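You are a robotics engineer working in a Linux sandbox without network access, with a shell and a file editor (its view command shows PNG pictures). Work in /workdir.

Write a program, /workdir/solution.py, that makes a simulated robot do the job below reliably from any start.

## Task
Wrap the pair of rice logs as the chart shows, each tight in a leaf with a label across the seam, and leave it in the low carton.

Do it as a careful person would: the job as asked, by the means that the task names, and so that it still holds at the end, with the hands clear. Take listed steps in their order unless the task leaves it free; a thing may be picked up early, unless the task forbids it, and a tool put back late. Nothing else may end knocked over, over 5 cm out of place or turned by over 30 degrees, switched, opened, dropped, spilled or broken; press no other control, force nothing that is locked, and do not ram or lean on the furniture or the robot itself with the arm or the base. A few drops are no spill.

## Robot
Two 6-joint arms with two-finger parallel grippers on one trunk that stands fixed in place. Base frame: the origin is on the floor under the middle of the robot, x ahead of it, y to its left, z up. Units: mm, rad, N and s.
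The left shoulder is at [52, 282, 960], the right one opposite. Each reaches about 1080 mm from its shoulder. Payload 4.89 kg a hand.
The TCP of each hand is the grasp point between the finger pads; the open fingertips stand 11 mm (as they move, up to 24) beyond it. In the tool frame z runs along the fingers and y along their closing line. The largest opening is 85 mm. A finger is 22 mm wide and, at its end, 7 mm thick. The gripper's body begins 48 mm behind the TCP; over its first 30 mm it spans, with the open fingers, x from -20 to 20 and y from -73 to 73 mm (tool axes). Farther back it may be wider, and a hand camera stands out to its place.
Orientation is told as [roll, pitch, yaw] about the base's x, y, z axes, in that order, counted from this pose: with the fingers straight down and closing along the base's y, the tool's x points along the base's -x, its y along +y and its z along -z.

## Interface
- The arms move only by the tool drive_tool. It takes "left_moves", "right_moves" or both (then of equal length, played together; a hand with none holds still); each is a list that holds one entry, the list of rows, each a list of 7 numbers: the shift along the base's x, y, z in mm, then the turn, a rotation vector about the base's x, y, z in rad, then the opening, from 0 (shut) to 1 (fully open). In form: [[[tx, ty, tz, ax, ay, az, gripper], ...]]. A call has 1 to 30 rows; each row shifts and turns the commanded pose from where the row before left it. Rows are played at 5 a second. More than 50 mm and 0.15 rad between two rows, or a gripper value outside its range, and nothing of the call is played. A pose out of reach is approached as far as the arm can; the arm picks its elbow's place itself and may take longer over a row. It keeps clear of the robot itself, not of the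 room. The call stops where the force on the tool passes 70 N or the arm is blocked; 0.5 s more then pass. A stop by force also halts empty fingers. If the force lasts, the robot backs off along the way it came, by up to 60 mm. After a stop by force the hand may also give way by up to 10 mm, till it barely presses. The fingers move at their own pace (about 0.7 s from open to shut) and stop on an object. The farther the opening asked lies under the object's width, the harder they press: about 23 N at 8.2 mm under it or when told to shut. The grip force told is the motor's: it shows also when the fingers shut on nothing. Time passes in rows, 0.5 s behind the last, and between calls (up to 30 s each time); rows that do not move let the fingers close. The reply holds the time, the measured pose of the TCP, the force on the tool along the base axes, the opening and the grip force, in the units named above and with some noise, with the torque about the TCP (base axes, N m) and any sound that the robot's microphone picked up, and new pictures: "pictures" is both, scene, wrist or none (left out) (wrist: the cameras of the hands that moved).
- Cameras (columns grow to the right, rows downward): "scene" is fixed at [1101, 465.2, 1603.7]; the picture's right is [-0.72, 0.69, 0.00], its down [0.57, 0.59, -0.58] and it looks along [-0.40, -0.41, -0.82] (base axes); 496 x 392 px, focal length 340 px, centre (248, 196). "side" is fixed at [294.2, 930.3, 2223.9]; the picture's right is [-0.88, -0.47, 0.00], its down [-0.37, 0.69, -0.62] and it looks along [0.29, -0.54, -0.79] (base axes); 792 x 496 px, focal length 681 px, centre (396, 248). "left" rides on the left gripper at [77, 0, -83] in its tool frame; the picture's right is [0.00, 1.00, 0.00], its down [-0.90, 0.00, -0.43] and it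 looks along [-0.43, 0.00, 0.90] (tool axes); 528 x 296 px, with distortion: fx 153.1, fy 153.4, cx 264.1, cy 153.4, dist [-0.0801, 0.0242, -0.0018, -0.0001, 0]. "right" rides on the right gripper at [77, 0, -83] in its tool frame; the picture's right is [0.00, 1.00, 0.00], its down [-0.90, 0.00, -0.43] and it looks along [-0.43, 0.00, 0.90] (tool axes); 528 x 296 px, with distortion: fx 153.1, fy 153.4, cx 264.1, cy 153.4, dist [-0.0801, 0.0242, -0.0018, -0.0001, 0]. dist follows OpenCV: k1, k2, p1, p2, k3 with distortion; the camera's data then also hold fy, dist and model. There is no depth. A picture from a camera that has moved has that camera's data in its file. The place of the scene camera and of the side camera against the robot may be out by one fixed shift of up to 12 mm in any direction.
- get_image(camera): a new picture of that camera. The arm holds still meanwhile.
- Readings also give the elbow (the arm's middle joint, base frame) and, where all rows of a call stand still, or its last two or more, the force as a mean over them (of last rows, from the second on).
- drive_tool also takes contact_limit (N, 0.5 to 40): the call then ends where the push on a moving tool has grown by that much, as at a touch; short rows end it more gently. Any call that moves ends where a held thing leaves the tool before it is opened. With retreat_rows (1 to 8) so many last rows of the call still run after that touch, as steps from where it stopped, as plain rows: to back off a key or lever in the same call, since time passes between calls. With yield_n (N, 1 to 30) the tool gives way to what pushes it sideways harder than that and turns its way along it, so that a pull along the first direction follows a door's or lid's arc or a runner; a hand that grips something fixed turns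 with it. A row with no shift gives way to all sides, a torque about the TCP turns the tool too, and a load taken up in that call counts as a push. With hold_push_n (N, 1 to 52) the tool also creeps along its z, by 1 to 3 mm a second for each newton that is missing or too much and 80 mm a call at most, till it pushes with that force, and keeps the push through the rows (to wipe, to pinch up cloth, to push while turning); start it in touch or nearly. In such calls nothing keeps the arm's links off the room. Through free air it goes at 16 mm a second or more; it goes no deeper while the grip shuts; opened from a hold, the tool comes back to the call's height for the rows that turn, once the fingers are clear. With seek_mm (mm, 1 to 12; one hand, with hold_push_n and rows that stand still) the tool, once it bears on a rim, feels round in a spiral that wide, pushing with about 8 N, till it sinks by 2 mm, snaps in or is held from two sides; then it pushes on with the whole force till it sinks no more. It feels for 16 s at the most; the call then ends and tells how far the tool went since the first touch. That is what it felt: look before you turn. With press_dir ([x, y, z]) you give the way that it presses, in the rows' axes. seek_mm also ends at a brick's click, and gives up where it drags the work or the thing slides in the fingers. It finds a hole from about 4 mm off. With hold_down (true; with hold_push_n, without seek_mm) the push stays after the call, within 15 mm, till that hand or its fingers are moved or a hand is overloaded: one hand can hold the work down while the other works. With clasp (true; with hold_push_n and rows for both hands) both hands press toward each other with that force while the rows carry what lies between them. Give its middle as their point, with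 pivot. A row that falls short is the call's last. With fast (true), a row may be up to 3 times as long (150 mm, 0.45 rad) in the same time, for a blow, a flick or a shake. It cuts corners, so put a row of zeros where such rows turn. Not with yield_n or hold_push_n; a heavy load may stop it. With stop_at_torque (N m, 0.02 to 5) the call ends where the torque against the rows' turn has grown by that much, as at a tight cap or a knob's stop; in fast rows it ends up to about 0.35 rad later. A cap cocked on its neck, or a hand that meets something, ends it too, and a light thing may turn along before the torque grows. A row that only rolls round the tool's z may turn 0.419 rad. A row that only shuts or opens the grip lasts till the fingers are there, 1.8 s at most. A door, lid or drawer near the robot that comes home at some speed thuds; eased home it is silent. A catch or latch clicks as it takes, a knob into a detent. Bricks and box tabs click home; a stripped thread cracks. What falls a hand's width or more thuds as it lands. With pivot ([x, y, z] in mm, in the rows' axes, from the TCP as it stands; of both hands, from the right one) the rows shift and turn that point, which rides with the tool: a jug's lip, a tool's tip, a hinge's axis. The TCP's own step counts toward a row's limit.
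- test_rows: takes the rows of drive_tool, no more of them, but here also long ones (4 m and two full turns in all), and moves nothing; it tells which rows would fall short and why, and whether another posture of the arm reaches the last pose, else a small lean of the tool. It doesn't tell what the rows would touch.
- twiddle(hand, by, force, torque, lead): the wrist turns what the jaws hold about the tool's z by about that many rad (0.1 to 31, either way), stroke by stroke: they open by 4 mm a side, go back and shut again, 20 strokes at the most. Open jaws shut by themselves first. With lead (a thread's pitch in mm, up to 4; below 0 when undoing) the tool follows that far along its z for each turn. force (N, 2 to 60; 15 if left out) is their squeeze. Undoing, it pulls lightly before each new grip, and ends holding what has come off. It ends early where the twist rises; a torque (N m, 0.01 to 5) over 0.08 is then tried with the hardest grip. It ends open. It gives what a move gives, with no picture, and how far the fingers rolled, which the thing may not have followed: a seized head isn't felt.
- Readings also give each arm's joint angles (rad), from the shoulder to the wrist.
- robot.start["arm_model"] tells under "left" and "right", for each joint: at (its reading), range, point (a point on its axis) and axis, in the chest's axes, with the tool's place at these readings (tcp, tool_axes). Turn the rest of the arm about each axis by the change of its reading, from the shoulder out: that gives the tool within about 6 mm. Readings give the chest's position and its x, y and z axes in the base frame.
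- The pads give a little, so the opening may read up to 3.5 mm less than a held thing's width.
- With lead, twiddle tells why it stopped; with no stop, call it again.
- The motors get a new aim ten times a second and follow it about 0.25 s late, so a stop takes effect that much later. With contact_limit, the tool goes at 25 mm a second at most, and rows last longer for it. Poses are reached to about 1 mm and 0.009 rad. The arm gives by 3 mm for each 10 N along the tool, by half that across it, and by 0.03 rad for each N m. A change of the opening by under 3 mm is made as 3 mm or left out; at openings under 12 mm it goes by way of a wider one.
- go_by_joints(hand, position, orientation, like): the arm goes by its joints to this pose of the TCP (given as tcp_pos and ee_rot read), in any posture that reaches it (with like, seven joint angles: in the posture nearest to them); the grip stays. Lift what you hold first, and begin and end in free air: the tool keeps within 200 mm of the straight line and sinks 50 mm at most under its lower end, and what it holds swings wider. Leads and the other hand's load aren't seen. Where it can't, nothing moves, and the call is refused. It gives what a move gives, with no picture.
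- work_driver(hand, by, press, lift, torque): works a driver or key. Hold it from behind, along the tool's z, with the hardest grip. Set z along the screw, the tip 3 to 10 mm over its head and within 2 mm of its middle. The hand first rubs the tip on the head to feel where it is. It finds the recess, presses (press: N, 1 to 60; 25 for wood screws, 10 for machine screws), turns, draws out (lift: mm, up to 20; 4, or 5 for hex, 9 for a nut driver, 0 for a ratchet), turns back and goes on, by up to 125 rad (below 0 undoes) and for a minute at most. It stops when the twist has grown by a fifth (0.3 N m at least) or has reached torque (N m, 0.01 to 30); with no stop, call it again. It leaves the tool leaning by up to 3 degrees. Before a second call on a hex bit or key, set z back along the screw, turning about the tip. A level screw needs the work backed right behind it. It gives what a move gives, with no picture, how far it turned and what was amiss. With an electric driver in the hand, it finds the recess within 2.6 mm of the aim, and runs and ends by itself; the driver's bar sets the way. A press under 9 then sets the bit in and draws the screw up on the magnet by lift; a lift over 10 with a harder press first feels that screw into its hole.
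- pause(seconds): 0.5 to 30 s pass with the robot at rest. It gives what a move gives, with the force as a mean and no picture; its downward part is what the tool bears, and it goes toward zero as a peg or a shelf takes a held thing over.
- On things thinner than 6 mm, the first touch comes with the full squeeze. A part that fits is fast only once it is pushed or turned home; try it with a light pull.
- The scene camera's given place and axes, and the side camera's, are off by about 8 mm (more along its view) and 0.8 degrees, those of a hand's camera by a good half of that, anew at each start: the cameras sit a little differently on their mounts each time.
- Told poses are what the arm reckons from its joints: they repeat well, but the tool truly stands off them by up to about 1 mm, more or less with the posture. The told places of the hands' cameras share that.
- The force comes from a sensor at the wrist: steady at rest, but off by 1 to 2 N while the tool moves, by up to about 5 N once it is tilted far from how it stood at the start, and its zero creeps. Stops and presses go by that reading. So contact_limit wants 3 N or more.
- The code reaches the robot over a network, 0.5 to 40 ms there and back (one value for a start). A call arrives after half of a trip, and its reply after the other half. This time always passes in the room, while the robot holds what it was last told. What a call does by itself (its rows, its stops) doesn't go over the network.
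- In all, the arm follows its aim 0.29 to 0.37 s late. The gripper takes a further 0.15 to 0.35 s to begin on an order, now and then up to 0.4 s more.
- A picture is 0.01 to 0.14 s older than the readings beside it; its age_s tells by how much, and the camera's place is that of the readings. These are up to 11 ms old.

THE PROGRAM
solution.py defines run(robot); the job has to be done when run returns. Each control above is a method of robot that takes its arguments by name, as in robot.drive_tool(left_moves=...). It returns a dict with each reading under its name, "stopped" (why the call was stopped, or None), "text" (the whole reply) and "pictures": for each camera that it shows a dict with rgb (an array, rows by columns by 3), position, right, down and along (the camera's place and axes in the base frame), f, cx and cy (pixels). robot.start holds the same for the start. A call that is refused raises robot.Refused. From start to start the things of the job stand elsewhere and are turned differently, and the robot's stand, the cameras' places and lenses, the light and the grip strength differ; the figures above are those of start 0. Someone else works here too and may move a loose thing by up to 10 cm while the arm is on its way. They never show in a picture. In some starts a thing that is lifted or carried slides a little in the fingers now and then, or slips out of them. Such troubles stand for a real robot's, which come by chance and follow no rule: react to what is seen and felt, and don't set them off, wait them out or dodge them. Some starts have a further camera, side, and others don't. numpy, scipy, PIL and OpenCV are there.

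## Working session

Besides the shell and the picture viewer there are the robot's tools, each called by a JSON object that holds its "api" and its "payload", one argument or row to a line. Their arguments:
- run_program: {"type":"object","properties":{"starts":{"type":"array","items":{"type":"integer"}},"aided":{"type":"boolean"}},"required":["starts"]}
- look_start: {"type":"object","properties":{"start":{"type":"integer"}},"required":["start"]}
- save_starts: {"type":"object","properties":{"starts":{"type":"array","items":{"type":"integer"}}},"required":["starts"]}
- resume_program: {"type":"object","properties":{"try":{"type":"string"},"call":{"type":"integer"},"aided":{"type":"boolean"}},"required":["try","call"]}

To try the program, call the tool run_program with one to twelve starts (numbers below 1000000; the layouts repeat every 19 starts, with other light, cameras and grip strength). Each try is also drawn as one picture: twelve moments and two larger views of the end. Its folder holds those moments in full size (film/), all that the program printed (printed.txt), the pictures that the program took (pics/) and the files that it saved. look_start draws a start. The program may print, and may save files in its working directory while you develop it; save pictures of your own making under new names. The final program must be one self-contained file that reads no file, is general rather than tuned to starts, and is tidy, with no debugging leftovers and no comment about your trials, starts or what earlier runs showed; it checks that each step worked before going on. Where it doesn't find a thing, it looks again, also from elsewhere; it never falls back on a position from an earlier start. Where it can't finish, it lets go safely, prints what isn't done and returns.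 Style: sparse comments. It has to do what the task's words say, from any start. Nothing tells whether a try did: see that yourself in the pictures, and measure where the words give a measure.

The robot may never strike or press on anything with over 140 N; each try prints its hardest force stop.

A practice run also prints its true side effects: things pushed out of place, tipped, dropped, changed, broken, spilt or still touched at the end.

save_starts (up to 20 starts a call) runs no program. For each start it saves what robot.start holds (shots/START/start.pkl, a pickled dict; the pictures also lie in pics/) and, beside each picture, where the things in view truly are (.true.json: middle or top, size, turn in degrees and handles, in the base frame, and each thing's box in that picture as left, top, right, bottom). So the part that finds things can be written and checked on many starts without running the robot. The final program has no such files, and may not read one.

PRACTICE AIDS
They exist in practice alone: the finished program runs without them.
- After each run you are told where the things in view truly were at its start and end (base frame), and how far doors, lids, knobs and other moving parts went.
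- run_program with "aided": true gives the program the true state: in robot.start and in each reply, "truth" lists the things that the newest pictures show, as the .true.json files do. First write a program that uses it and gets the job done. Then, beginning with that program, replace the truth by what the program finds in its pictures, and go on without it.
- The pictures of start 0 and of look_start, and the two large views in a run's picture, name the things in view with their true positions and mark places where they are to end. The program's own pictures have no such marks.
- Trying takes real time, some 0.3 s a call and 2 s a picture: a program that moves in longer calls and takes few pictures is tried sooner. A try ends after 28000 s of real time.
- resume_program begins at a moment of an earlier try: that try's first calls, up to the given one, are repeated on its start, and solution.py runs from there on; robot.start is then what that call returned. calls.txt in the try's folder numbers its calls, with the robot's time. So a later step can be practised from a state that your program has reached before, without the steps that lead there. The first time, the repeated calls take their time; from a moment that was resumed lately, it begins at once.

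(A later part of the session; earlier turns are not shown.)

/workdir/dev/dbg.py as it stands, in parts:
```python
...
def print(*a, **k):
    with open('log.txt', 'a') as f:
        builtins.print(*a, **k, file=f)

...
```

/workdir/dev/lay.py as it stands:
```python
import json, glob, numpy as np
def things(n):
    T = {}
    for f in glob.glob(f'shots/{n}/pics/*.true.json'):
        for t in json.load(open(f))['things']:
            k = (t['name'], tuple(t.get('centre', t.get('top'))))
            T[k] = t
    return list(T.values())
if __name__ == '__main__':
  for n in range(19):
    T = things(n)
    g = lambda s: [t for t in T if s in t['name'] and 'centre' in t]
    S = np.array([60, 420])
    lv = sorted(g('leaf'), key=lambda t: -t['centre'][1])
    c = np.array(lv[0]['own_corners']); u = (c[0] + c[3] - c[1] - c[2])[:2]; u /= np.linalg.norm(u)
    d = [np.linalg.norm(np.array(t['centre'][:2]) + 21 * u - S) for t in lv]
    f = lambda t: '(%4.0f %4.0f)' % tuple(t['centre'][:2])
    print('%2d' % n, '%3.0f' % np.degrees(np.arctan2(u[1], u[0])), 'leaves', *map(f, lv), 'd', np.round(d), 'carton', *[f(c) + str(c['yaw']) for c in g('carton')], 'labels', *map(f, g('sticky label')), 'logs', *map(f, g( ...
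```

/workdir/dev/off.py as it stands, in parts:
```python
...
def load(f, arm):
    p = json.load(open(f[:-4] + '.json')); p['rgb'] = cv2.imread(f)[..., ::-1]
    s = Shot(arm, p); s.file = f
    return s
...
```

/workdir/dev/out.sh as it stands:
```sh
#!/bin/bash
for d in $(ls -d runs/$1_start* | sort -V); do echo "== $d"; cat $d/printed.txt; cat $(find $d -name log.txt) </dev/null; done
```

```bash
cd /workdir && dev/out.sh 020 | cut -c1-260
```

```text
== runs/020_start209
holder [ 908.2 -282.3  740. ] 63.424137344688354 [27.0, -27.0] (np.int64(24), np.float64(0.912621359223301))
[log t48 Fz1 w56.1 g5]
lane [-36.  68.   0.] -94 10
bed left 0.0 [110.8   2.2   0. ] 0.30587178100006795
[fold t71 Fz0 w34.6 g8] | in(24/25 h1 b0) out(56/56 h0 b0) top 35 log(0 0 h17) box 34
[drawn t85 Fz2 w35.6 g11] | in(-21/-21 h1 b-1) out(29/30 h0 b3) top 37 log(-19 1 h18) box 45
   seen x -15.8 b -0.0 yaw -0.1 tail 43 fit 0.72 guess -12.8 rice 0.06 | in(-21/-19 h1 b-1) out(29/30 h0 b3) top 36 log(-14 1 h17) box 47
[take t95 Fz1 w37.0 g13]    seen x 4.1 b -1.1 yaw 0.6 tail 22 fit 0.73 guess 4.6 rice 0.07 | in(-17/-16 h10 b-0) out(28/29 h0 b3) top 36 log(1 1 h18) box 34
[take t106 Fz1 w36.3 g11]    seen x 19.5 b -0.7 yaw -0.4 tail 18 fit 0.94 guess 21.5 rice 0.05 | in(4/3 h27 b-0) out(30/31 h0 b3) top 36 log(20 0 h18) box 47
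holder [ 908.  -282.4  740. ] 63.45263230286982 [27.0, -27.0] (np.int64(24), np.float64(0.941747572815534))
[label skew 0 t121 Fz-1 w1.3 g42]
SHORT right [775.2 -14.9 898.9] [773.6 -12.3 899.1] spare 177
[take t136 Fz1 w37.0 g16] SHORT right [781.5  74.9 786.4] [780.1  77.8 786.9] spare 135
laid (np.float64(-53.0), np.float64(8.0)) [laid t141 Fz-3 w1.3 g42] | in(-38/-39 h76 b-1) out(-14/-12 h36 b3) top 90 log(-20 0 h72) box 46 label(36/36 h13 b-2)(-23/-23 h0 b-2)
[landed t145 Fz1 w36.3 g14] | in(-37/-38 h23 b-1) out(-4/-3 h0 b3) top 37 log(-19 1 h18) box 46 label(36/36 h13 b-2)(-24/-24 h0 b-2)
SHORT right [781.5  74.9 790.4] [779.9  78.8 790.1] spare 135
SHORT right [781.5  74.9 790.4] [779.8  77.8 790.9] spare 135
SHORT right [773.1 -44.8 878.4] [771.7 -41.8 878.2] spare 190
SHORT right [ 599.7 -435.   980.1] [ 598.  -432.5  980.6] spare 304
   seen x 3.2 b 0.2 yaw -0.2 tail 19 fit 0.72 guess 5.9 rice 0.08 | in(7/5 h36 b-1) out(-8/-7 h1 b2) top 37 log(5 0 h18) box 40 label(35/35 h1 b-2)(-18/-17 h19 b-2)
[take t169 Fz0 w35.6 g10]    seen x 18.7 b -0.7 yaw -1.1 tail 16 fit 0.69 guess 22.6 rice 0.06 | in(33/32 h29 b0) out(-3/-2 h14 b3) top 37 log(19 1 h18) box 47 label(34/34 h0 b-1)(4/4 h34 b-1)
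[take t179 Fz-0 w36.3 g12] Traceback (most recent call last):
  File "solution.py", line 861, in run
    DevJob(robot).run()
    ~~~~~~~~~~~~~~~~~^^
  File "solution.py", line 815, in run
    self.wrap_one(leaf, log)
    ~~~~~~~~~~~~~^^^^^^^^^^^
  File "solution.py", line 809, in wrap_one
    x, tail = self.stroke(lane, x)
              ~~~~~~~~~~~^^^^^^^^^
  File "solution.py", line 713, in stroke
    return self.see_roll(lane, x)
           ~~~~~~~~~~~~~^^^^^^^^^
  File "solution.py", line 686, in see_roll
    raise Trouble('the roll has come open')
<run_path>.Trouble: the roll has come open

== runs/020_start210
holder [ 926.  -428.2  740. ] 65.21007311500398 [27.0, -27.0] (np.int64(24), np.float64(0.9611650485436893))
[log t45 Fz1 w56.5 g5]
lane [-32.  76.   0.] -115 2.593442541245963
bed right 2.0 [110.4   0.3   0. ] 1.0487590686087422
[fold t74 Fz3 w34.8 g5] | in(19/20 h2 b-2) out(55/54 h0 b-1) top 35 log(0 -1 h17) box 33
[drawn t90 Fz5 w35.2 g8] | in(-17/-17 h1 b-3) out(32/32 h0 b3) top 38 log(-20 -0 h18) box 46
   seen x -16.5 b -0.7 yaw -1.6 tail 48 fit 0.58 guess -14.8 rice 0.07 | in(-17/-17 h1 b-3) out(32/32 h0 b3) top 36 log(-17 -1 h18) box 47
[take t106 Fz0 w36.8 g8]    seen x 4.1 b 0.4 yaw 1.1 tail 23 fit 0.76 guess 3.9 rice 0.10 | in(-17/-17 h8 b-4) out(28/30 h0 b4) top 36 log(-1 -1 h18) box 34
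[take t117 Fz0 w36.0 g5]    seen x 17.1 b -0.2 yaw -0.5 tail 18 fit 0.86 guess 19.5 rice 0.06 | in(1/-0 h25 b-4) out(27/29 h0 b4) top 38 log(17 -1 h18) box 47
holder [ 926.5 -428.9  740. ] 65.14729045805487 [27.0, -27.0] (np.int64(24), np.float64(0.883495145631068))
[label skew 0 t133 Fz1 w1.2 g21]
[take t146 Fz0 w36.8 g8] laid (np.float64(-21.0), np.float64(-3.0)) [laid t151 Fz1 w1.2 g21] | in(-38/-39 h76 b-4) out(-14/-11 h36 b4) top 93 log(-20 -1 h73) box 46 label(39/40 h11 b-0)(-20/-21 h0 b-1)
[landed t156 Fz0 w36.5 g7] | in(-38/-38 h21 b-4) out(-4/-2 h0 b4) top 39 log(-20 -1 h19) box 46 label(39/40 h11 b-1)(-21/-21 h0 b-0)
Traceback (most recent call last):
  File "solution.py", line 861, in run
    DevJob(robot).run()
    ~~~~~~~~~~~~~~~~~^^
  File "solution.py", line 815, in run
    self.wrap_one(leaf, log)
    ~~~~~~~~~~~~~^^^^^^^^^^^
  File "solution.py", line 807, in wrap_one
    x, tail = self.see_roll(lane, x)
              ~~~~~~~~~~~~~^^^^^^^^^
  File "solution.py", line 686, in see_roll
    raise Trouble('the roll has come open')
<run_path>.Trouble: the roll has come open

== runs/020_start211
holder [1015.7 -308.9  740. ] 86.19336784568743 [27.0, -27.0] (np.int64(24), np.float64(0.941747572815534))
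[log t48 Fz1 w56.2 g5]
SHORT left [813.  268.7 789. ] [811.  270.3 787.4] spare 142
SHORT left [844.2  48.4 815.7] [843.1  51.1 814. ] spare 38
SHORT left [844.2  48.4 790.7] [842.5  49.6 788.4] spare 41
SHORT left [844.2  48.4 865.7] [842.1  49.6 863.3] spare 30
lane [-24.  68.   0.] -112 10
bed left 0.0 [110.7   4.2   0. ] 0.7445587866951728
SHORT left [686.5  48.  822.1] [684.2  50.2 820.1] spare 302
[fold t70 Fz0 w34.9 g12] | in(19/20 h1 b0) out(54/54 h0 b-1) top 35 log(-2 2 h17) box 33
SHORT left [787.3 -22.4 888.5] [784.8 -20.4 887.9] spare 42
SHORT left [812.9  40.8 810.4] [810.4  42.3 809.4] spare 31
SHORT left [822.5  64.5 798.4] [819.4  65.  799. ] spare 49
[drawn t85 Fz4 w35.6 g15] | in(-23/-20 h0 b-7) out(26/30 h0 b1) top 38 log(-20 -3 h18) box 46
SHORT left [822.5  64.5 798.4] [820.2  66.6 798.3] spare 49
SHORT left [811.4  37.  827.9] [809.   39.  826.5] spare 39
SHORT left [784.2  89.9 835.5] [781.6  91.6 834.9] spare 107
Traceback (most recent call last):
  File "solution.py", line 861, in run
    DevJob(robot).run()
    ~~~~~~~~~~~~~~~~~^^
  File "solution.py", line 815, in run
    self.wrap_one(leaf, log)
    ~~~~~~~~~~~~~^^^^^^^^^^^
  File "solution.py", line 803, in wrap_one
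    x, tail = self.see_roll(lane, -18)
              ~~~~~~~~~~~~~^^^^^^^^^^^
  File "solution.py", line 686, in see_roll
    raise Trouble('the roll has come open')
<run_path>.Trouble: the roll has come open

== runs/020_start216
holder [ 899.  -231.1  740. ] 48.646724479842085 [27.0, -27.0] (np.int64(24), np.float64(0.7766990291262136))
[log t48 Fz1 w55.6 g8]
lane [-16.  68.   0.] -97 10
bed left 0.0 [110.2   1.1   0. ] 1.029602500826627
[fold t72 Fz0 w34.8 g10] | in(19/20 h2 b1) out(56/56 h0 b1) top 35 log(1 0 h17) box 34
[drawn t86 Fz5 w35.2 g11] | in(-22/-15 h2 b-1) out(30/33 h0 b7) top 37 log(-20 -0 h18) box 46
   seen x -17.4 b 1.8 yaw 1.2 tail 48 fit 0.52 guess -13.8 rice 0.08 | in(-20/-14 h2 b-1) out(30/33 h0 b7) top 36 log(-16 -1 h18) box 47
[take t97 Fz2 w36.4 g17]    seen x 2.8 b 2.2 yaw 2.7 tail 25 fit 0.69 guess 3.0 rice 0.13 | in(-20/-16 h8 b-2) out(27/31 h0 b6) top 36 log(-3 -1 h18) box 34
[take t107 Fz0 w35.6 g12]    seen x 16.7 b 1.5 yaw 0.8 tail 18 fit 0.79 guess 20.1 rice 0.06 | in(1/0 h25 b-1) out(28/30 h0 b6) top 38 log(17 -1 h18) box 48
holder [ 899.2 -231.7  740. ] 48.97836668761912 [27.0, -27.0] (np.int64(24), np.float64(0.6796116504854369))
[label skew 0 t122 Fz1 w1.2 g32]
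[take t136 Fz2 w36.4 g15] SHORT right [811.3 145.3 786.4] [808.2 144.7 786.4] spare 79
laid (np.float64(-52.0), np.float64(-1.0)) [laid t142 Fz1 w1.2 g32] | in(-40/-40 h74 b-1) out(-15/-13 h34 b6) top 93 log(-22 -0 h72) box 46 label(38/38 h10 b-4)(-22/-22 h0 b-5)
[landed t146 Fz1 w36.0 g14] | in(-39/-39 h20 b-1) out(-3/-2 h0 b5) top 39 log(-20 -0 h18) box 47 label(37/37 h11 b-4)(-23/-24 h0 b-4)
SHORT right [811.3 145.3 790.4] [808.2 145.9 789.9] spare 79
SHORT right [808.8 125.5 798.4] [805.4 125.  797.9] spare 93
SHORT right [796.6  26.2 878.4] [792.9  25.6 877.5] spare 152
SHORT right [ 599.9 -435.   980.1] [ 596.3 -435.4  980. ] spare 304
   seen x -0.9 b 3.0 yaw -0.1 tail 18 fit 0.91 guess 0.9 rice 0.06 | in(-4/-8 h34 b-1) out(-6/-6 h0 b5) top 37 log(-1 -1 h18) box 38 label(35/35 h1 b-4)(-23/-23 h12 b-4)
[take t171 Fz2 w36.0 g12]    seen x 12.4 b 1.2 yaw 0.6 tail 18 fit 0.77 guess 15.5 rice 0.06 | in(24/19 h32 b-2) out(-7/-5 h8 b5) top 36 log(12 -1 h17) box 47 label(34/34 h1 b-4)(-4/-4 h28 b-5)
[take t181 Fz2 w36.8 g18] Traceback (most recent call last):
  File "solution.py", line 861, in run
    DevJob(robot).run()
    ~~~~~~~~~~~~~~~~~^^
  File "solution.py", line 815, in run
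    self.wrap_one(leaf, log)
    ~~~~~~~~~~~~~^^^^^^^^^^^
  File "solution.py", line 809, in wrap_one
    x, tail = self.stroke(lane, x)
              ~~~~~~~~~~~^^^^^^^^^
  File "solution.py", line 713, in stroke
    return self.see_roll(lane, x)
           ~~~~~~~~~~~~~^^^^^^^^^
  File "solution.py", line 686, in see_roll
    raise Trouble('the roll has come open')
<run_path>.Trouble: the roll has come open

== runs/020_start218
holder [ 918.2 -154.4  740. ] 61.1513226283983 [27.0, -27.0] (np.int64(24), np.float64(0.6699029126213593))
[log t49 Fz0 w55.5 g7]
lane [-8. 68.  0.] -100 10
bed left 0.0 [110.6   1.8   0. ] 0.6080173492291383
[fold t73 Fz1 w34.8 g9] | in(18/21 h1 b3) out(54/54 h0 b2) top 35 log(-1 2 h17) box 33
[drawn t88 Fz3 w35.6 g13] | in(-23/-21 h0 b-1) out(22/24 h0 b2) top 37 log(-22 -1 h18) box 46
   seen x -17.6 b -0.9 yaw 0.1 tail 40 fit 0.66 guess -16.8 rice 0.04 | in(-23/-21 h1 b-1) out(22/24 h0 b2) top 36 log(-18 -1 h17) box 47
[take t99 Fz3 w36.4 g13]    seen x 0.2 b -1.8 yaw 1.0 tail 21 fit 0.77 guess 1.8 rice 0.08 | in(-22/-21 h9 b-1) out(21/23 h0 b2) top 36 log(-2 -1 h18) box 33
SHORT left [873.2 292.5 833.6] [873.2 295.2 832.1] spare 70
[take t110 Fz2 w36.9 g16]    seen x 13.5 b -1.2 yaw 0.3 tail 18 fit 0.83 guess 15.6 rice 0.06 | in(-4/-5 h25 b-1) out(21/23 h0 b2) top 36 log(12 -0 h18) box 47
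holder [ 917.7 -153.4  740. ] 60.51062284968911 [27.0, -27.0] (np.int64(24), np.float64(0.7669902912621359))
[label skew 0 t129 Fz0 w1.2 g33]
[take t144 Fz3 w36.9 g16] laid (np.float64(-52.0), np.float64(1.0)) [laid t149 Fz1 w1.2 g33] | in(-42/-41 h74 b-1) out(-18/-16 h34 b2) top 90 log(-23 -0 h72) box 46 label(37/37 h11 b2)(-23/-24 h0 b2)
[landed t153 Fz5 w36.4 g15] | in(-40/-40 h20 b-2) out(-7/-5 h0 b1) top 37 log(-22 -1 h18) box 46 label(36/36 h11 b2)(-24/-24 h0 b2)
SHORT left [866.9 256.6 802.9] [866.4 258.9 800.9] spare 79
   seen x -0.8 b -0.9 yaw -0.2 tail 18 fit 0.94 guess 1.9 rice 0.08 | in(-5/-7 h36 b-2) out(-10/-8 h0 b2) top 36 log(-1 -1 h18) box 35 label(35/35 h1 b2)(-22/-22 h12 b2)
SHORT left [873.4 293.5 833.6] [872.9 296.4 831.8] spare 70
SHORT left [870.1 274.8 800.7] [869.7 277.2 798.2] spare 77
[take t183 Fz5 w36.4 g13] SHORT left [864.2 241.5 802. ] [863.9 243.7 799.7] spare 77
SHORT left [862.3 230.4 829.8] [862.1 232.9 827.5] spare 72
SHORT left [821.3 257.2 835.5] [821.6 259.9 833.5] spare 125
   seen x 13.8 b -2.0 yaw -0.6 tail 17 fit 0.76 guess 17.6 rice 0.06 | in(24/24 h32 b-1) out(-8/-7 h12 b2) top 36 log(12 -0 h18) box 47 label(32/32 h1 b2)(-3/-3 h29 b2)
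SHORT left [870.9 279.1 833.6] [870.9 281.9 831.4] spare 72
SHORT left [867.6 260.4 800.7] [867.3 263.1 798.5] spare 79
[take t194 Fz5 w36.4 g13] SHORT left [861.7 227.2 802. ] [861.6 230.3 801.5] spare 75
SHORT left [859.8 216.1 829.8] [859.4 219.1 827. ] spare 69
SHORT left [818.8 242.8 835.5] [818.6 245.5 833.5] spare 124
Traceback (most recent call last):
  File "solution.py", line 861, in run
    DevJob(robot).run()
    ~~~~~~~~~~~~~~~~~^^
  File "solution.py", line 815, in run
    self.wrap_one(leaf, log)
    ~~~~~~~~~~~~~^^^^^^^^^^^
  File "solution.py", line 809, in wrap_one
    x, tail = self.stroke(lane, x)
              ~~~~~~~~~~~^^^^^^^^^
  File "solution.py", line 713, in stroke
    return self.see_roll(lane, x)
           ~~~~~~~~~~~~~^^^^^^^^^
  File "solution.py", line 686, in see_roll
    raise Trouble('the roll has come open')
<run_path>.Trouble: the roll has come open

== runs/020_start224
holder [ 897.2 -131.6  740. ] 55.64594375457395 [27.0, -27.0] (np.int64(24), np.float64(0.9029126213592233))
[log t51 Fz2 w56.1 g6]
SHORT left [750.5 495.7 789. ] [749.1 497.5 786.6] spare 216
lane [-0. 68.  0.] -88 10
bed left 0.0 [110.6   4.5   0. ] 0.5183463886489141
SHORT left [768.7 286.  824. ] [768.  288.3 822.1] spare 299
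[fold t73 Fz1 w34.9 g11] | in(18/19 h2 b-0) out(55/56 h0 b-0) top 35 log(0 2 h17) box 33
[drawn t87 Fz4 w35.3 g14] | in(-22/-17 h1 b-6) out(29/31 h0 b1) top 38 log(-22 -2 h18) box 45
SHORT left [836.2 276.6 827.9] [834.7 278.5 826. ] spare 72
   seen x -19.8 b -4.2 yaw 0.2 tail 47 fit 0.52 guess -15.8 rice 0.09 | in(-22/-17 h1 b-6) out(29/31 h0 b1) top 36 log(-18 -1 h18) box 47
[take t98 Fz4 w36.3 g12]    seen x -0.4 b -1.1 yaw 0.9 tail 24 fit 0.63 guess -0.4 rice 0.14 | in(-21/-19 h9 b-6) out(26/27 h0 b1) top 36 log(-4 -0 h18) box 34
[take t109 Fz-1 w36.8 g16]    seen x 12.3 b -2.7 yaw 0.4 tail 18 fit 0.78 guess 16.0 rice 0.07 | in(-2/-3 h26 b-6) out(25/26 h0 b0) top 37 log(13 -1 h18) box 48
holder [ 897.2 -131.6  740. ] 55.38318698951513 [27.0, -27.0] (np.int64(24), np.float64(0.912621359223301))
[label skew 0 t124 Fz2 w1.3 g40]
[take t139 Fz6 w35.7 g7] STOP left stopped in row 7 (left hand): the held thing left the tool; the commanded pose is now the measured one
SHORT right [837.2 245.7 786.4] [835.6 243.4 787.8] spare -15
laid (np.float64(-22.0), np.float64(-1.0)) [laid t144 Fz1 w1.3 g42] | in(-65/-63 h28 b-1) out(-67/-66 h-25 b-1) top 32 log(-52 3 h16) box 47 label(39/39 h12 b-1)(-22/-21 h0 b0)
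SHORT left [834.2 332.3 799.3] [834.5 332.2 805.6] spare 138
[landed t149 Fz14 w35.9 g0] | in(-70/-65 h26 b-1) out(-67/-66 h-25 b-1) top 27 log(-54 4 h16) box 46 label(39/39 h13 b-1)(-21/-21 h0 b0)
Traceback (most recent call last):
  File "solution.py", line 861, in run
    DevJob(robot).run()
    ~~~~~~~~~~~~~~~~~^^
  File "solution.py", line 815, in run
    self.wrap_one(leaf, log)
    ~~~~~~~~~~~~~^^^^^^^^^^^
  File "solution.py", line 807, in wrap_one
    x, tail = self.see_roll(lane, x)
              ~~~~~~~~~~~~~^^^^^^^^^
  File "solution.py", line 686, in see_roll
    raise Trouble('the roll has come open')
<run_path>.Trouble: the roll has come open
```

```bash
cd /workdir && ls runs/020_start209 runs/020_start209/pics runs/020_start210/pics runs/020_start211/pics | head -120; cat dev/mont.py; cat dev/off.py
```

```text
runs/020_start209:
calls.txt
film
film.png
log.txt
pics
printed.txt
shots.txt
solution.py

runs/020_start209/pics:
000_left.json
000_left.png
000_right.json
000_right.png
000_scene.json
000_scene.png
000_side.json
000_side.png
003_left.json
003_left.png
006_left.json
006_left.png
008_left.json
008_left.png
011_left.json
011_left.png
015_right.json
015_right.png
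018_right.json
018_right.png
020_right.json
020_right.png
023_right.json
023_right.png
025_right.json
025_right.png
029_left.json
029_left.png
040_left.json
040_left.png
049_left.json
049_left.png
057_left.json
057_left.png
062_left.json
062_left.png
072_left.json
072_left.png
082_left.json
082_left.png
085_right.json
085_right.png
100_right.json
100_right.png
103_left.json
103_left.png
116_left.json
116_left.png
125_left.json
125_left.png
134_left.json
134_left.png

runs/020_start210/pics:
000_left.json
000_left.png
000_right.json
000_right.png
000_scene.json
000_scene.png
000_side.json
000_side.png
003_left.json
003_left.png
006_left.json
006_left.png
008_left.json
008_left.png
011_left.json
011_left.png
015_right.json
015_right.png
018_right.json
018_right.png
020_right.json
020_right.png
023_right.json
023_right.png
025_right.json
025_right.png
029_left.json
029_left.png
043_right.json
043_right.png
052_right.json
052_right.png
060_right.json
060_right.png
067_left.json
067_left.png
077_left.json
077_left.png
087_left.json
087_left.png
090_right.json
090_right.png
104_right.json
104_right.png
106_left.json
106_left.png
119_left.json
119_left.png

runs/020_start211/pics:
000_left.json
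000_left.png
000_right.json
000_right.png
000_scene.json
import sys, cv2, glob, numpy as np
# usage: mont.py out scale cols files...
out, sc, cols = sys.argv[1], float(sys.argv[2]), int(sys.argv[3])
ims=[]
for f in sys.argv[4:]:
    crop=None
    if ':' in f:
        f,c=f.split(':'); crop=list(map(int,c.split(',')))
    im=cv2.imread(f)
    if crop: im=im[crop[1]:crop[3],crop[0]:crop[2]]
    im=cv2.resize(im,None,fx=sc,fy=sc,interpolation=cv2.INTER_CUBIC)
    cv2.putText(im,'/'.join(f.split('/')[-3::2]),(4,14),0,0.45,(0,0,255),1)
    ims.append(im)
h=max(i.shape[0] for i in ims); w=max(i.shape[1] for i in ims)
ims=[cv2.copyMakeBorder(i,0,h-i.shape[0]+2,0,w-i.shape[1]+2,0) for i in ims]
while len(ims)%cols: ims.append(np.zeros_like(ims[0]))
cv2.imwrite(out,np.vstack([np.hstack(ims[i:i+cols]) for i in range(0,len(ims),cols)]))
import sys, json, glob, pickle, re
sys.path.insert(0, 'dev')
from lay import things
for f in ('core', 'vis'): exec(open(f'dev/{f}.py').read())
class FakeArm:
    def __init__(s, name): s.name = name; s.mount = np.zeros(6)
def load(f, arm):
    p = json.load(open(f[:-4] + '.json')); p['rgb'] = cv2.imread(f)[..., ::-1]
    s = Shot(arm, p); s.file = f
    return s
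def shots_of(d):
    arms = {n: FakeArm(n) for n in ('left', 'right')}
    tags = [l.split()[1] for l in open(glob.glob(d + '/**/log.txt', recursive=True)[0]) if l.startswith('shot')]
    fs = sorted((f for f in glob.glob(d + '/pics/*.png') if '/000_' not in f), key=lambda f: int(f.split('/')[-1].split('_')[0]))
    out = {}
    for t, f in zip(tags, fs):
        n = f[:-4].split('_')[-1]
        out.setdefault((n, t), []).append(load(f, arms[n]))
    return arms, out
def true_of(d, name):
    n = int(re.findall(r'start(\d+)', d)[0]) % 19
    return [t for t in things(n) if name in t['name'] and 'centre' in t]
def runs(n): return sorted(glob.glob(f'runs/{n}_*'), key=lambda d: int(re.findall(r'start(\d+)', d)[0]))
np.set_printoptions(precision=1, suppress=True, linewidth=200)
def calibrated(d):
    arms, S = shots_of(d)
    lv = spot_leaves(S['left', 'survey'][0])
    for n in arms:
        if (n, 'cal') in S: align(S[n, 'cal'] + S[n, 'survey'][:1], lv, leaf_outline, LEAFY, (12, 6, 3, 2), True)
    return arms, S
def true_holder(d):
    k = np.array([t['own_corners'] for t in true_of(d, 'sticky label')])
    top = k[:, :2].mean((0, 1)); foot = k[:, 2:].mean((0, 1))
    across = k[1].mean(0) - k[0].mean(0)
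    across *= np.sign(across[0])
    return Frame((*top[:2], 0), heading(across) + 90), top, foot
```

```bash
cd /workdir && python3 dev/mont.py tmp/m.png 1.5 2 runs/020_start209/pics/{062,082,116,125,134}_left.png runs/020_start210/pics/119_left.png runs/020_start210/pics/104_right.png $(ls runs/020_start211/pics/*left.png | tail -1)
```

```text
(no output)
```

View /workdir/tmp/m.png

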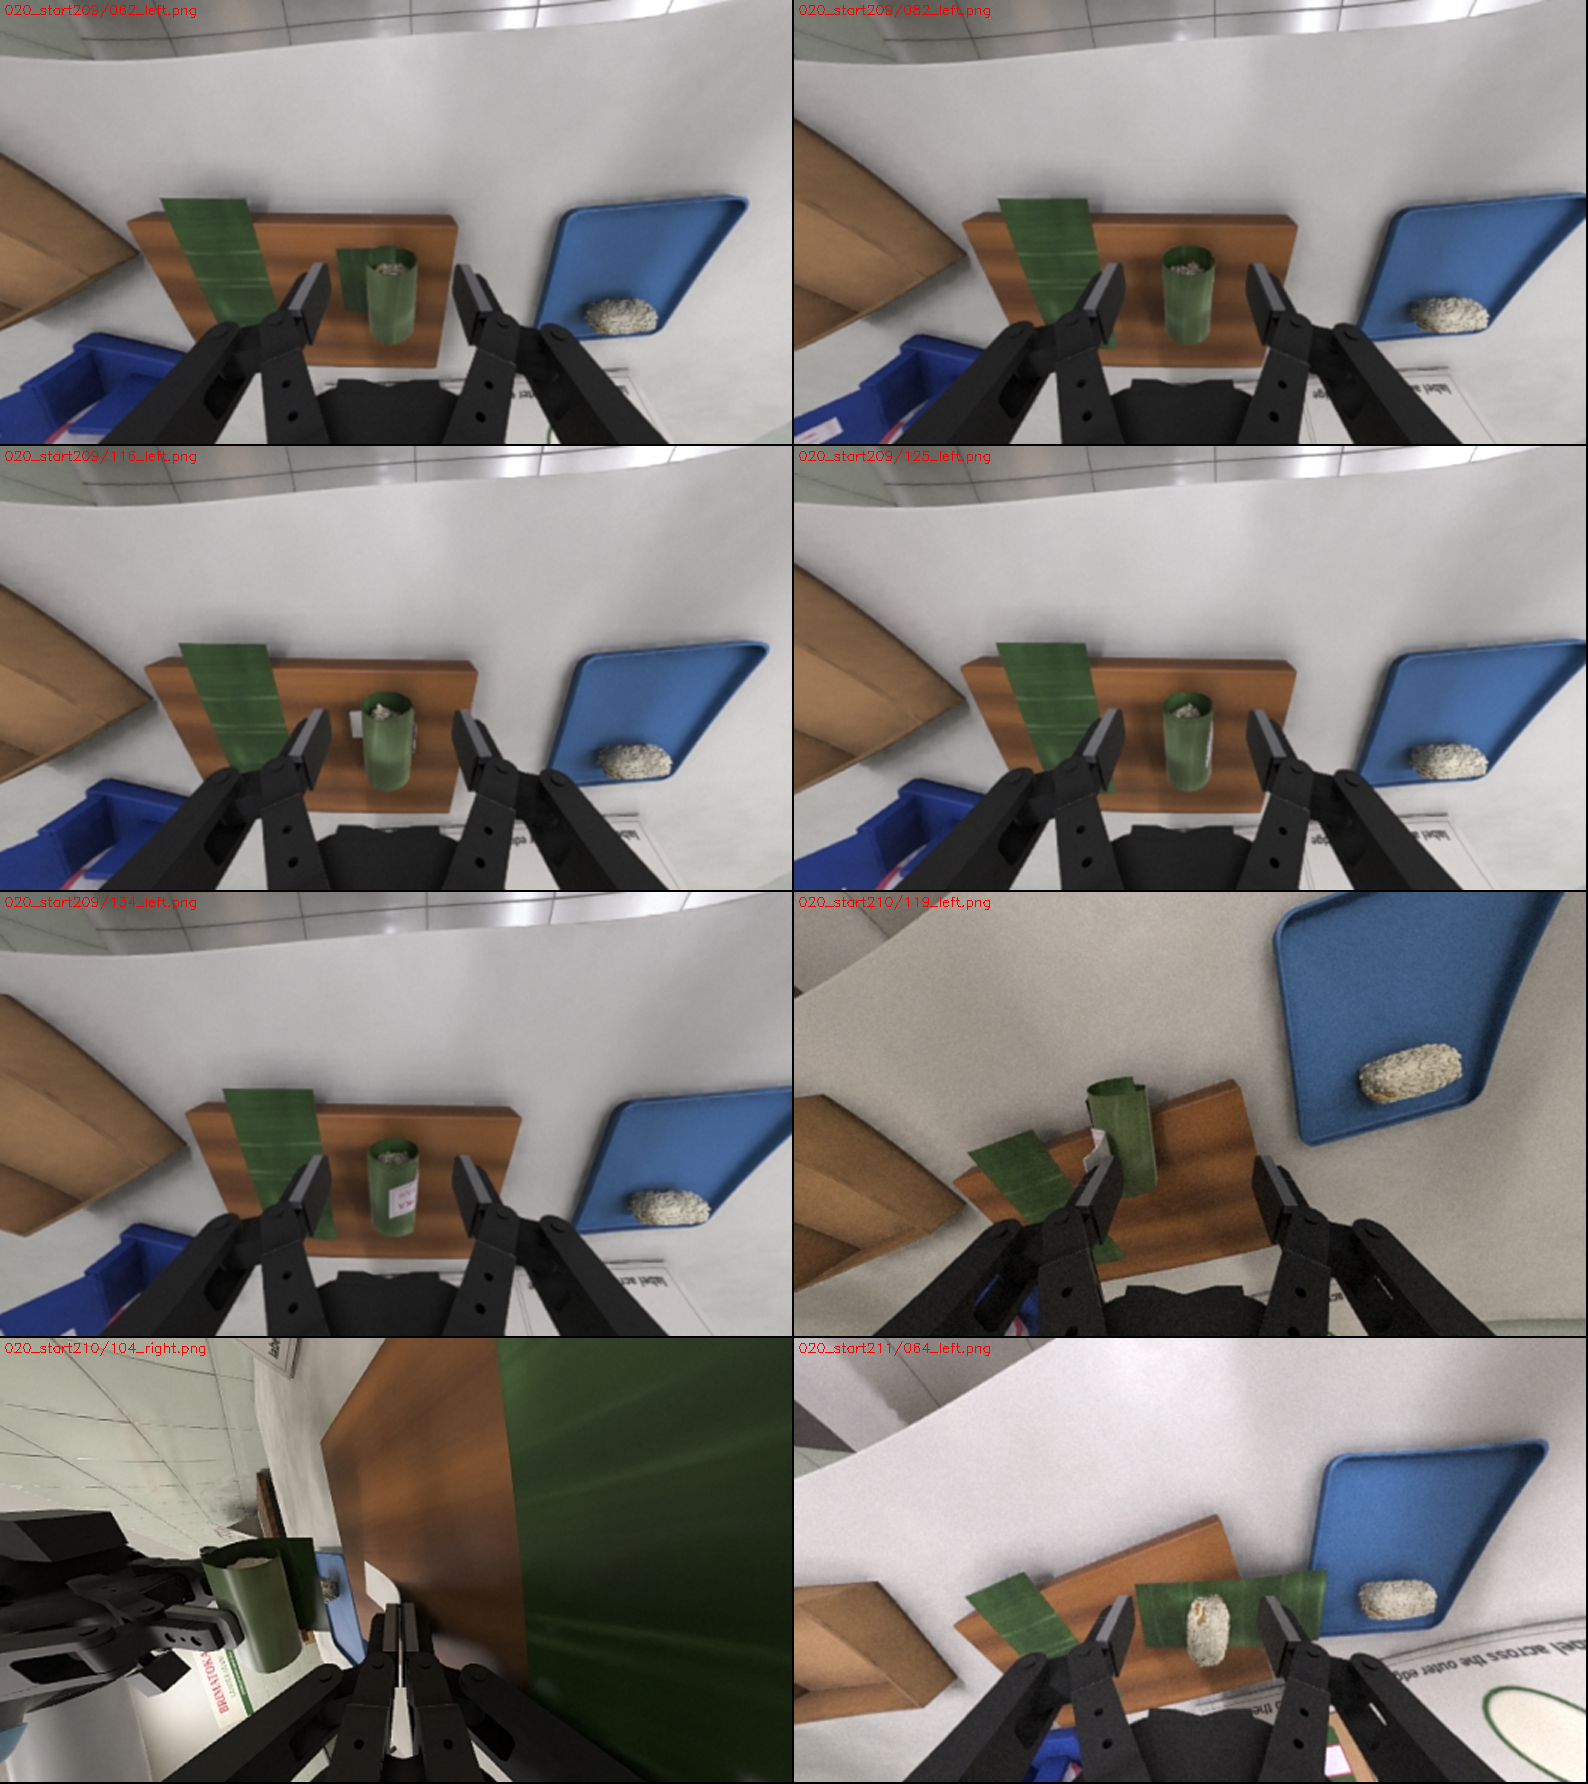

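```bash
cd /workdir && sed -n 28,40p runs/020_start211/calls.txt | cut -c1-330; python3 - <<'E'
import pickle
s=pickle.load(open(__import__('glob').glob('shots/*/start.pkl')[0],'rb'))
print(s.keys())
E
cat dev/lay.py | head -30; cat dev/dry2.py
```

```text
28 47.5 s drive_tool
29 48.5 s drive_tool
30 51.4 s drive_tool
31 53.5 s drive_tool
32 54.7 s drive_tool
33 55.9 s drive_tool
34 56.4 s get_image
35 60.1 s drive_tool
36 63.7 s drive_tool
37 64.9 s drive_tool
38 68.9 s drive_tool
39 70.5 s drive_tool
40 70.5 s get_image
dict_keys(['stopped', 'text', 't', 'left_tcp_pos', 'left_ee_rot', 'left_ft_force', 'left_torque', 'left_gripper_width', 'left_gripper_force', 'left_joint angles', 'left_elbow', 'right_tcp_pos', 'right_ee_rot', 'right_ft_force', 'right_torque', 'right_gripper_width', 'right_gripper_force', 'right_joint angles', 'right_elbow', 'chest position', 'chest axes', 'pictures', 'arm_model'])
import json, glob, numpy as np
def things(n):
    T = {}
    for f in glob.glob(f'shots/{n}/pics/*.true.json'):
        for t in json.load(open(f))['things']:
            k = (t['name'], tuple(t.get('centre', t.get('top'))))
            T[k] = t
    return list(T.values())
if __name__ == '__main__':
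  for n in range(19):
    T = things(n)
    g = lambda s: [t for t in T if s in t['name'] and 'centre' in t]
    S = np.array([60, 420])
    lv = sorted(g('leaf'), key=lambda t: -t['centre'][1])
    c = np.array(lv[0]['own_corners']); u = (c[0] + c[3] - c[1] - c[2])[:2]; u /= np.linalg.norm(u)
    d = [np.linalg.norm(np.array(t['centre'][:2]) + 21 * u - S) for t in lv]
    f = lambda t: '(%4.0f %4.0f)' % tuple(t['centre'][:2])
    print('%2d' % n, '%3.0f' % np.degrees(np.arctan2(u[1], u[0])), 'leaves', *map(f, lv), 'd', np.round(d), 'carton', *[f(c) + str(c['yaw']) for c in g('carton')], 'labels', *map(f, g('sticky label')), 'logs', *map(f, g('log')), 'chart', *map(f, g('chart')))
# kinematic dry run with the finders replaced by the truth
import sys, pickle, numpy as np
sys.path.insert(0, 'dev')
from lay import things
ns = {}
for f in ('core', 'vis', 'job', 'kin'): exec(open(f'dev/{f}.py').read(), ns)
globals().update({k: v for k, v in ns.items() if not k.startswith('__')})
np.set_printoptions(precision=1, suppress=True, linewidth=200)
class Fake:
    class Refused(Exception): pass
    def __init__(s, n):
        s.start = pickle.load(open(f'shots/{n}/start.pkl', 'rb'))
        s.k = {a: Kin(s.start, a) for a in ('left', 'right')}
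        s.q = {a: s.k[a].q0.copy() for a in s.k}
        s.p = {a: np.array(s.start[a + '_tcp_pos'], float) for a in s.k}
        s.R = {a: Rot.from_euler('xyz', s.start[a + '_ee_rot']).as_matrix() @ TOOL_DOWN for a in s.k}
        s.t = 0; s.n = 0; s.arm = {a: Arm(s, a) for a in s.k}; s.worst = (99,); s.close = (999,)
    def reply(s):
        r = dict(s.start); r['stopped'] = None; r['t'] = s.t
        for a in s.k: r[a + '_tcp_pos'] = s.p[a]; r[a + '_ee_rot'] = Rot.from_matrix(s.R[a] @ TOOL_DOWN).as_euler('xyz')
        return r
    def get_image(s, camera): return s.reply()
    def drive_tool(s, **kw):
        import inspect
        where = [f.function for f in inspect.stack()[2:5]]
        s.n += 1
        for a in s.k:
            for row in kw.get(a + '_moves', [[]])[0]:
                assert np.linalg.norm(row[:3]) <= 50 and np.linalg.norm(row[3:6]) <= 0.15 and 0 <= row[6] <= 1
                s.p[a] = s.p[a] + row[:3]; s.R[a] = Rot.from_rotvec(row[3:6]).as_matrix() @ s.R[a]; s.t += 0.2
                sp = s.arm[a].spare((s.p[a], s.R[a])); roll = s.arm[a].roll_of(s.p[a], s.R[a])
                s.worst = min(s.worst, (round(sp), a, where))
                if abs(roll) > 170: print('ROLL', a, where, roll)
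                seg = lambda n: s.p[n] - np.linspace(0, 300, 11)[:, None] * s.R[n][:, 2]
                s.close = min(s.close, (round(np.linalg.norm(seg('left')[2:, None] - seg('right')[2:], axis=2).min()), a, where))
        s.t += 0.5
        return s.reply()
def go(n):
    T = things(n); get = lambda s: [t for t in T if s in t['name'] and 'centre' in t]
    uniq = lambda L: [t for i, t in enumerate(L) if all(np.linalg.norm(np.array(t['centre']) - u['centre']) > 5 for u in L[:i])]
    lv = [Frame(t['centre'], heading(np.array(t['own_corners'])[[0, 3]].sum(0) - np.array(t['own_corners'])[[1, 2]].sum(0))) for t in sorted(uniq(get('leaf')), key=lambda t: -t['centre'][1])]
    logs = [Frame((*t['centre'][:2], 744), t['yaw']) for t in uniq(get('log'))]
    k = np.array([t['own_corners'] for t in uniq(get('sticky label'))]); across = k[1].mean(0) - k[0].mean(0); across *= np.sign(across[0])
    holder = Frame((*k[:, :2].mean((0, 1))[:2], 740), heading(across) + 90)
    c = get('carton')[0]
    fake = Fake(n); job = ns['Job'](fake)
    def sl(shot, frame, a, b): return list(logs) if frame.o[2] < 750 else [frame.moved(28.5)]
    def sh(*a): return holder, list(LABEL_PLACES[job.packed:])
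    def sr(shot, lane, x): return lane.moved(x), 30
    sh.fit = sr.fit = (0, 0)
    out = []
    ns.update(Shot=lambda *a: None, spot_leaves=lambda s: lv, align=lambda s, f, *a, **k: (f, 1), spot_logs=sl, spot_carton=lambda *a: Frame((*c['centre'][:2], 740), c['yaw']),
              spot_blue=lambda s: holder.at(69, 35, 45), spot_holder=sh, spot_roll=sr, bare_rice=lambda *a: 0, spot_laid_label=lambda *a: (-23, 0),
              print=lambda *a, **k: out.append(a) if a[0] in ('bed', 'lane', 'pack') else None)
    job.note = lambda tag, *a: out.append((tag[6:],)) if 'skew' in tag else None
    job.run()
    print(n, 't%.0f' % fake.t, fake.n, fake.worst, fake.close, '\n    ', *[' '.join(str(np.round(v)) if not isinstance(v, str) else v for v in (o[:3] if o[0] == 'bed' else o)) + ';' for o in out])
for n in (map(int, sys.argv[1:]) if sys.argv[1:] else range(19)): go(n)
```

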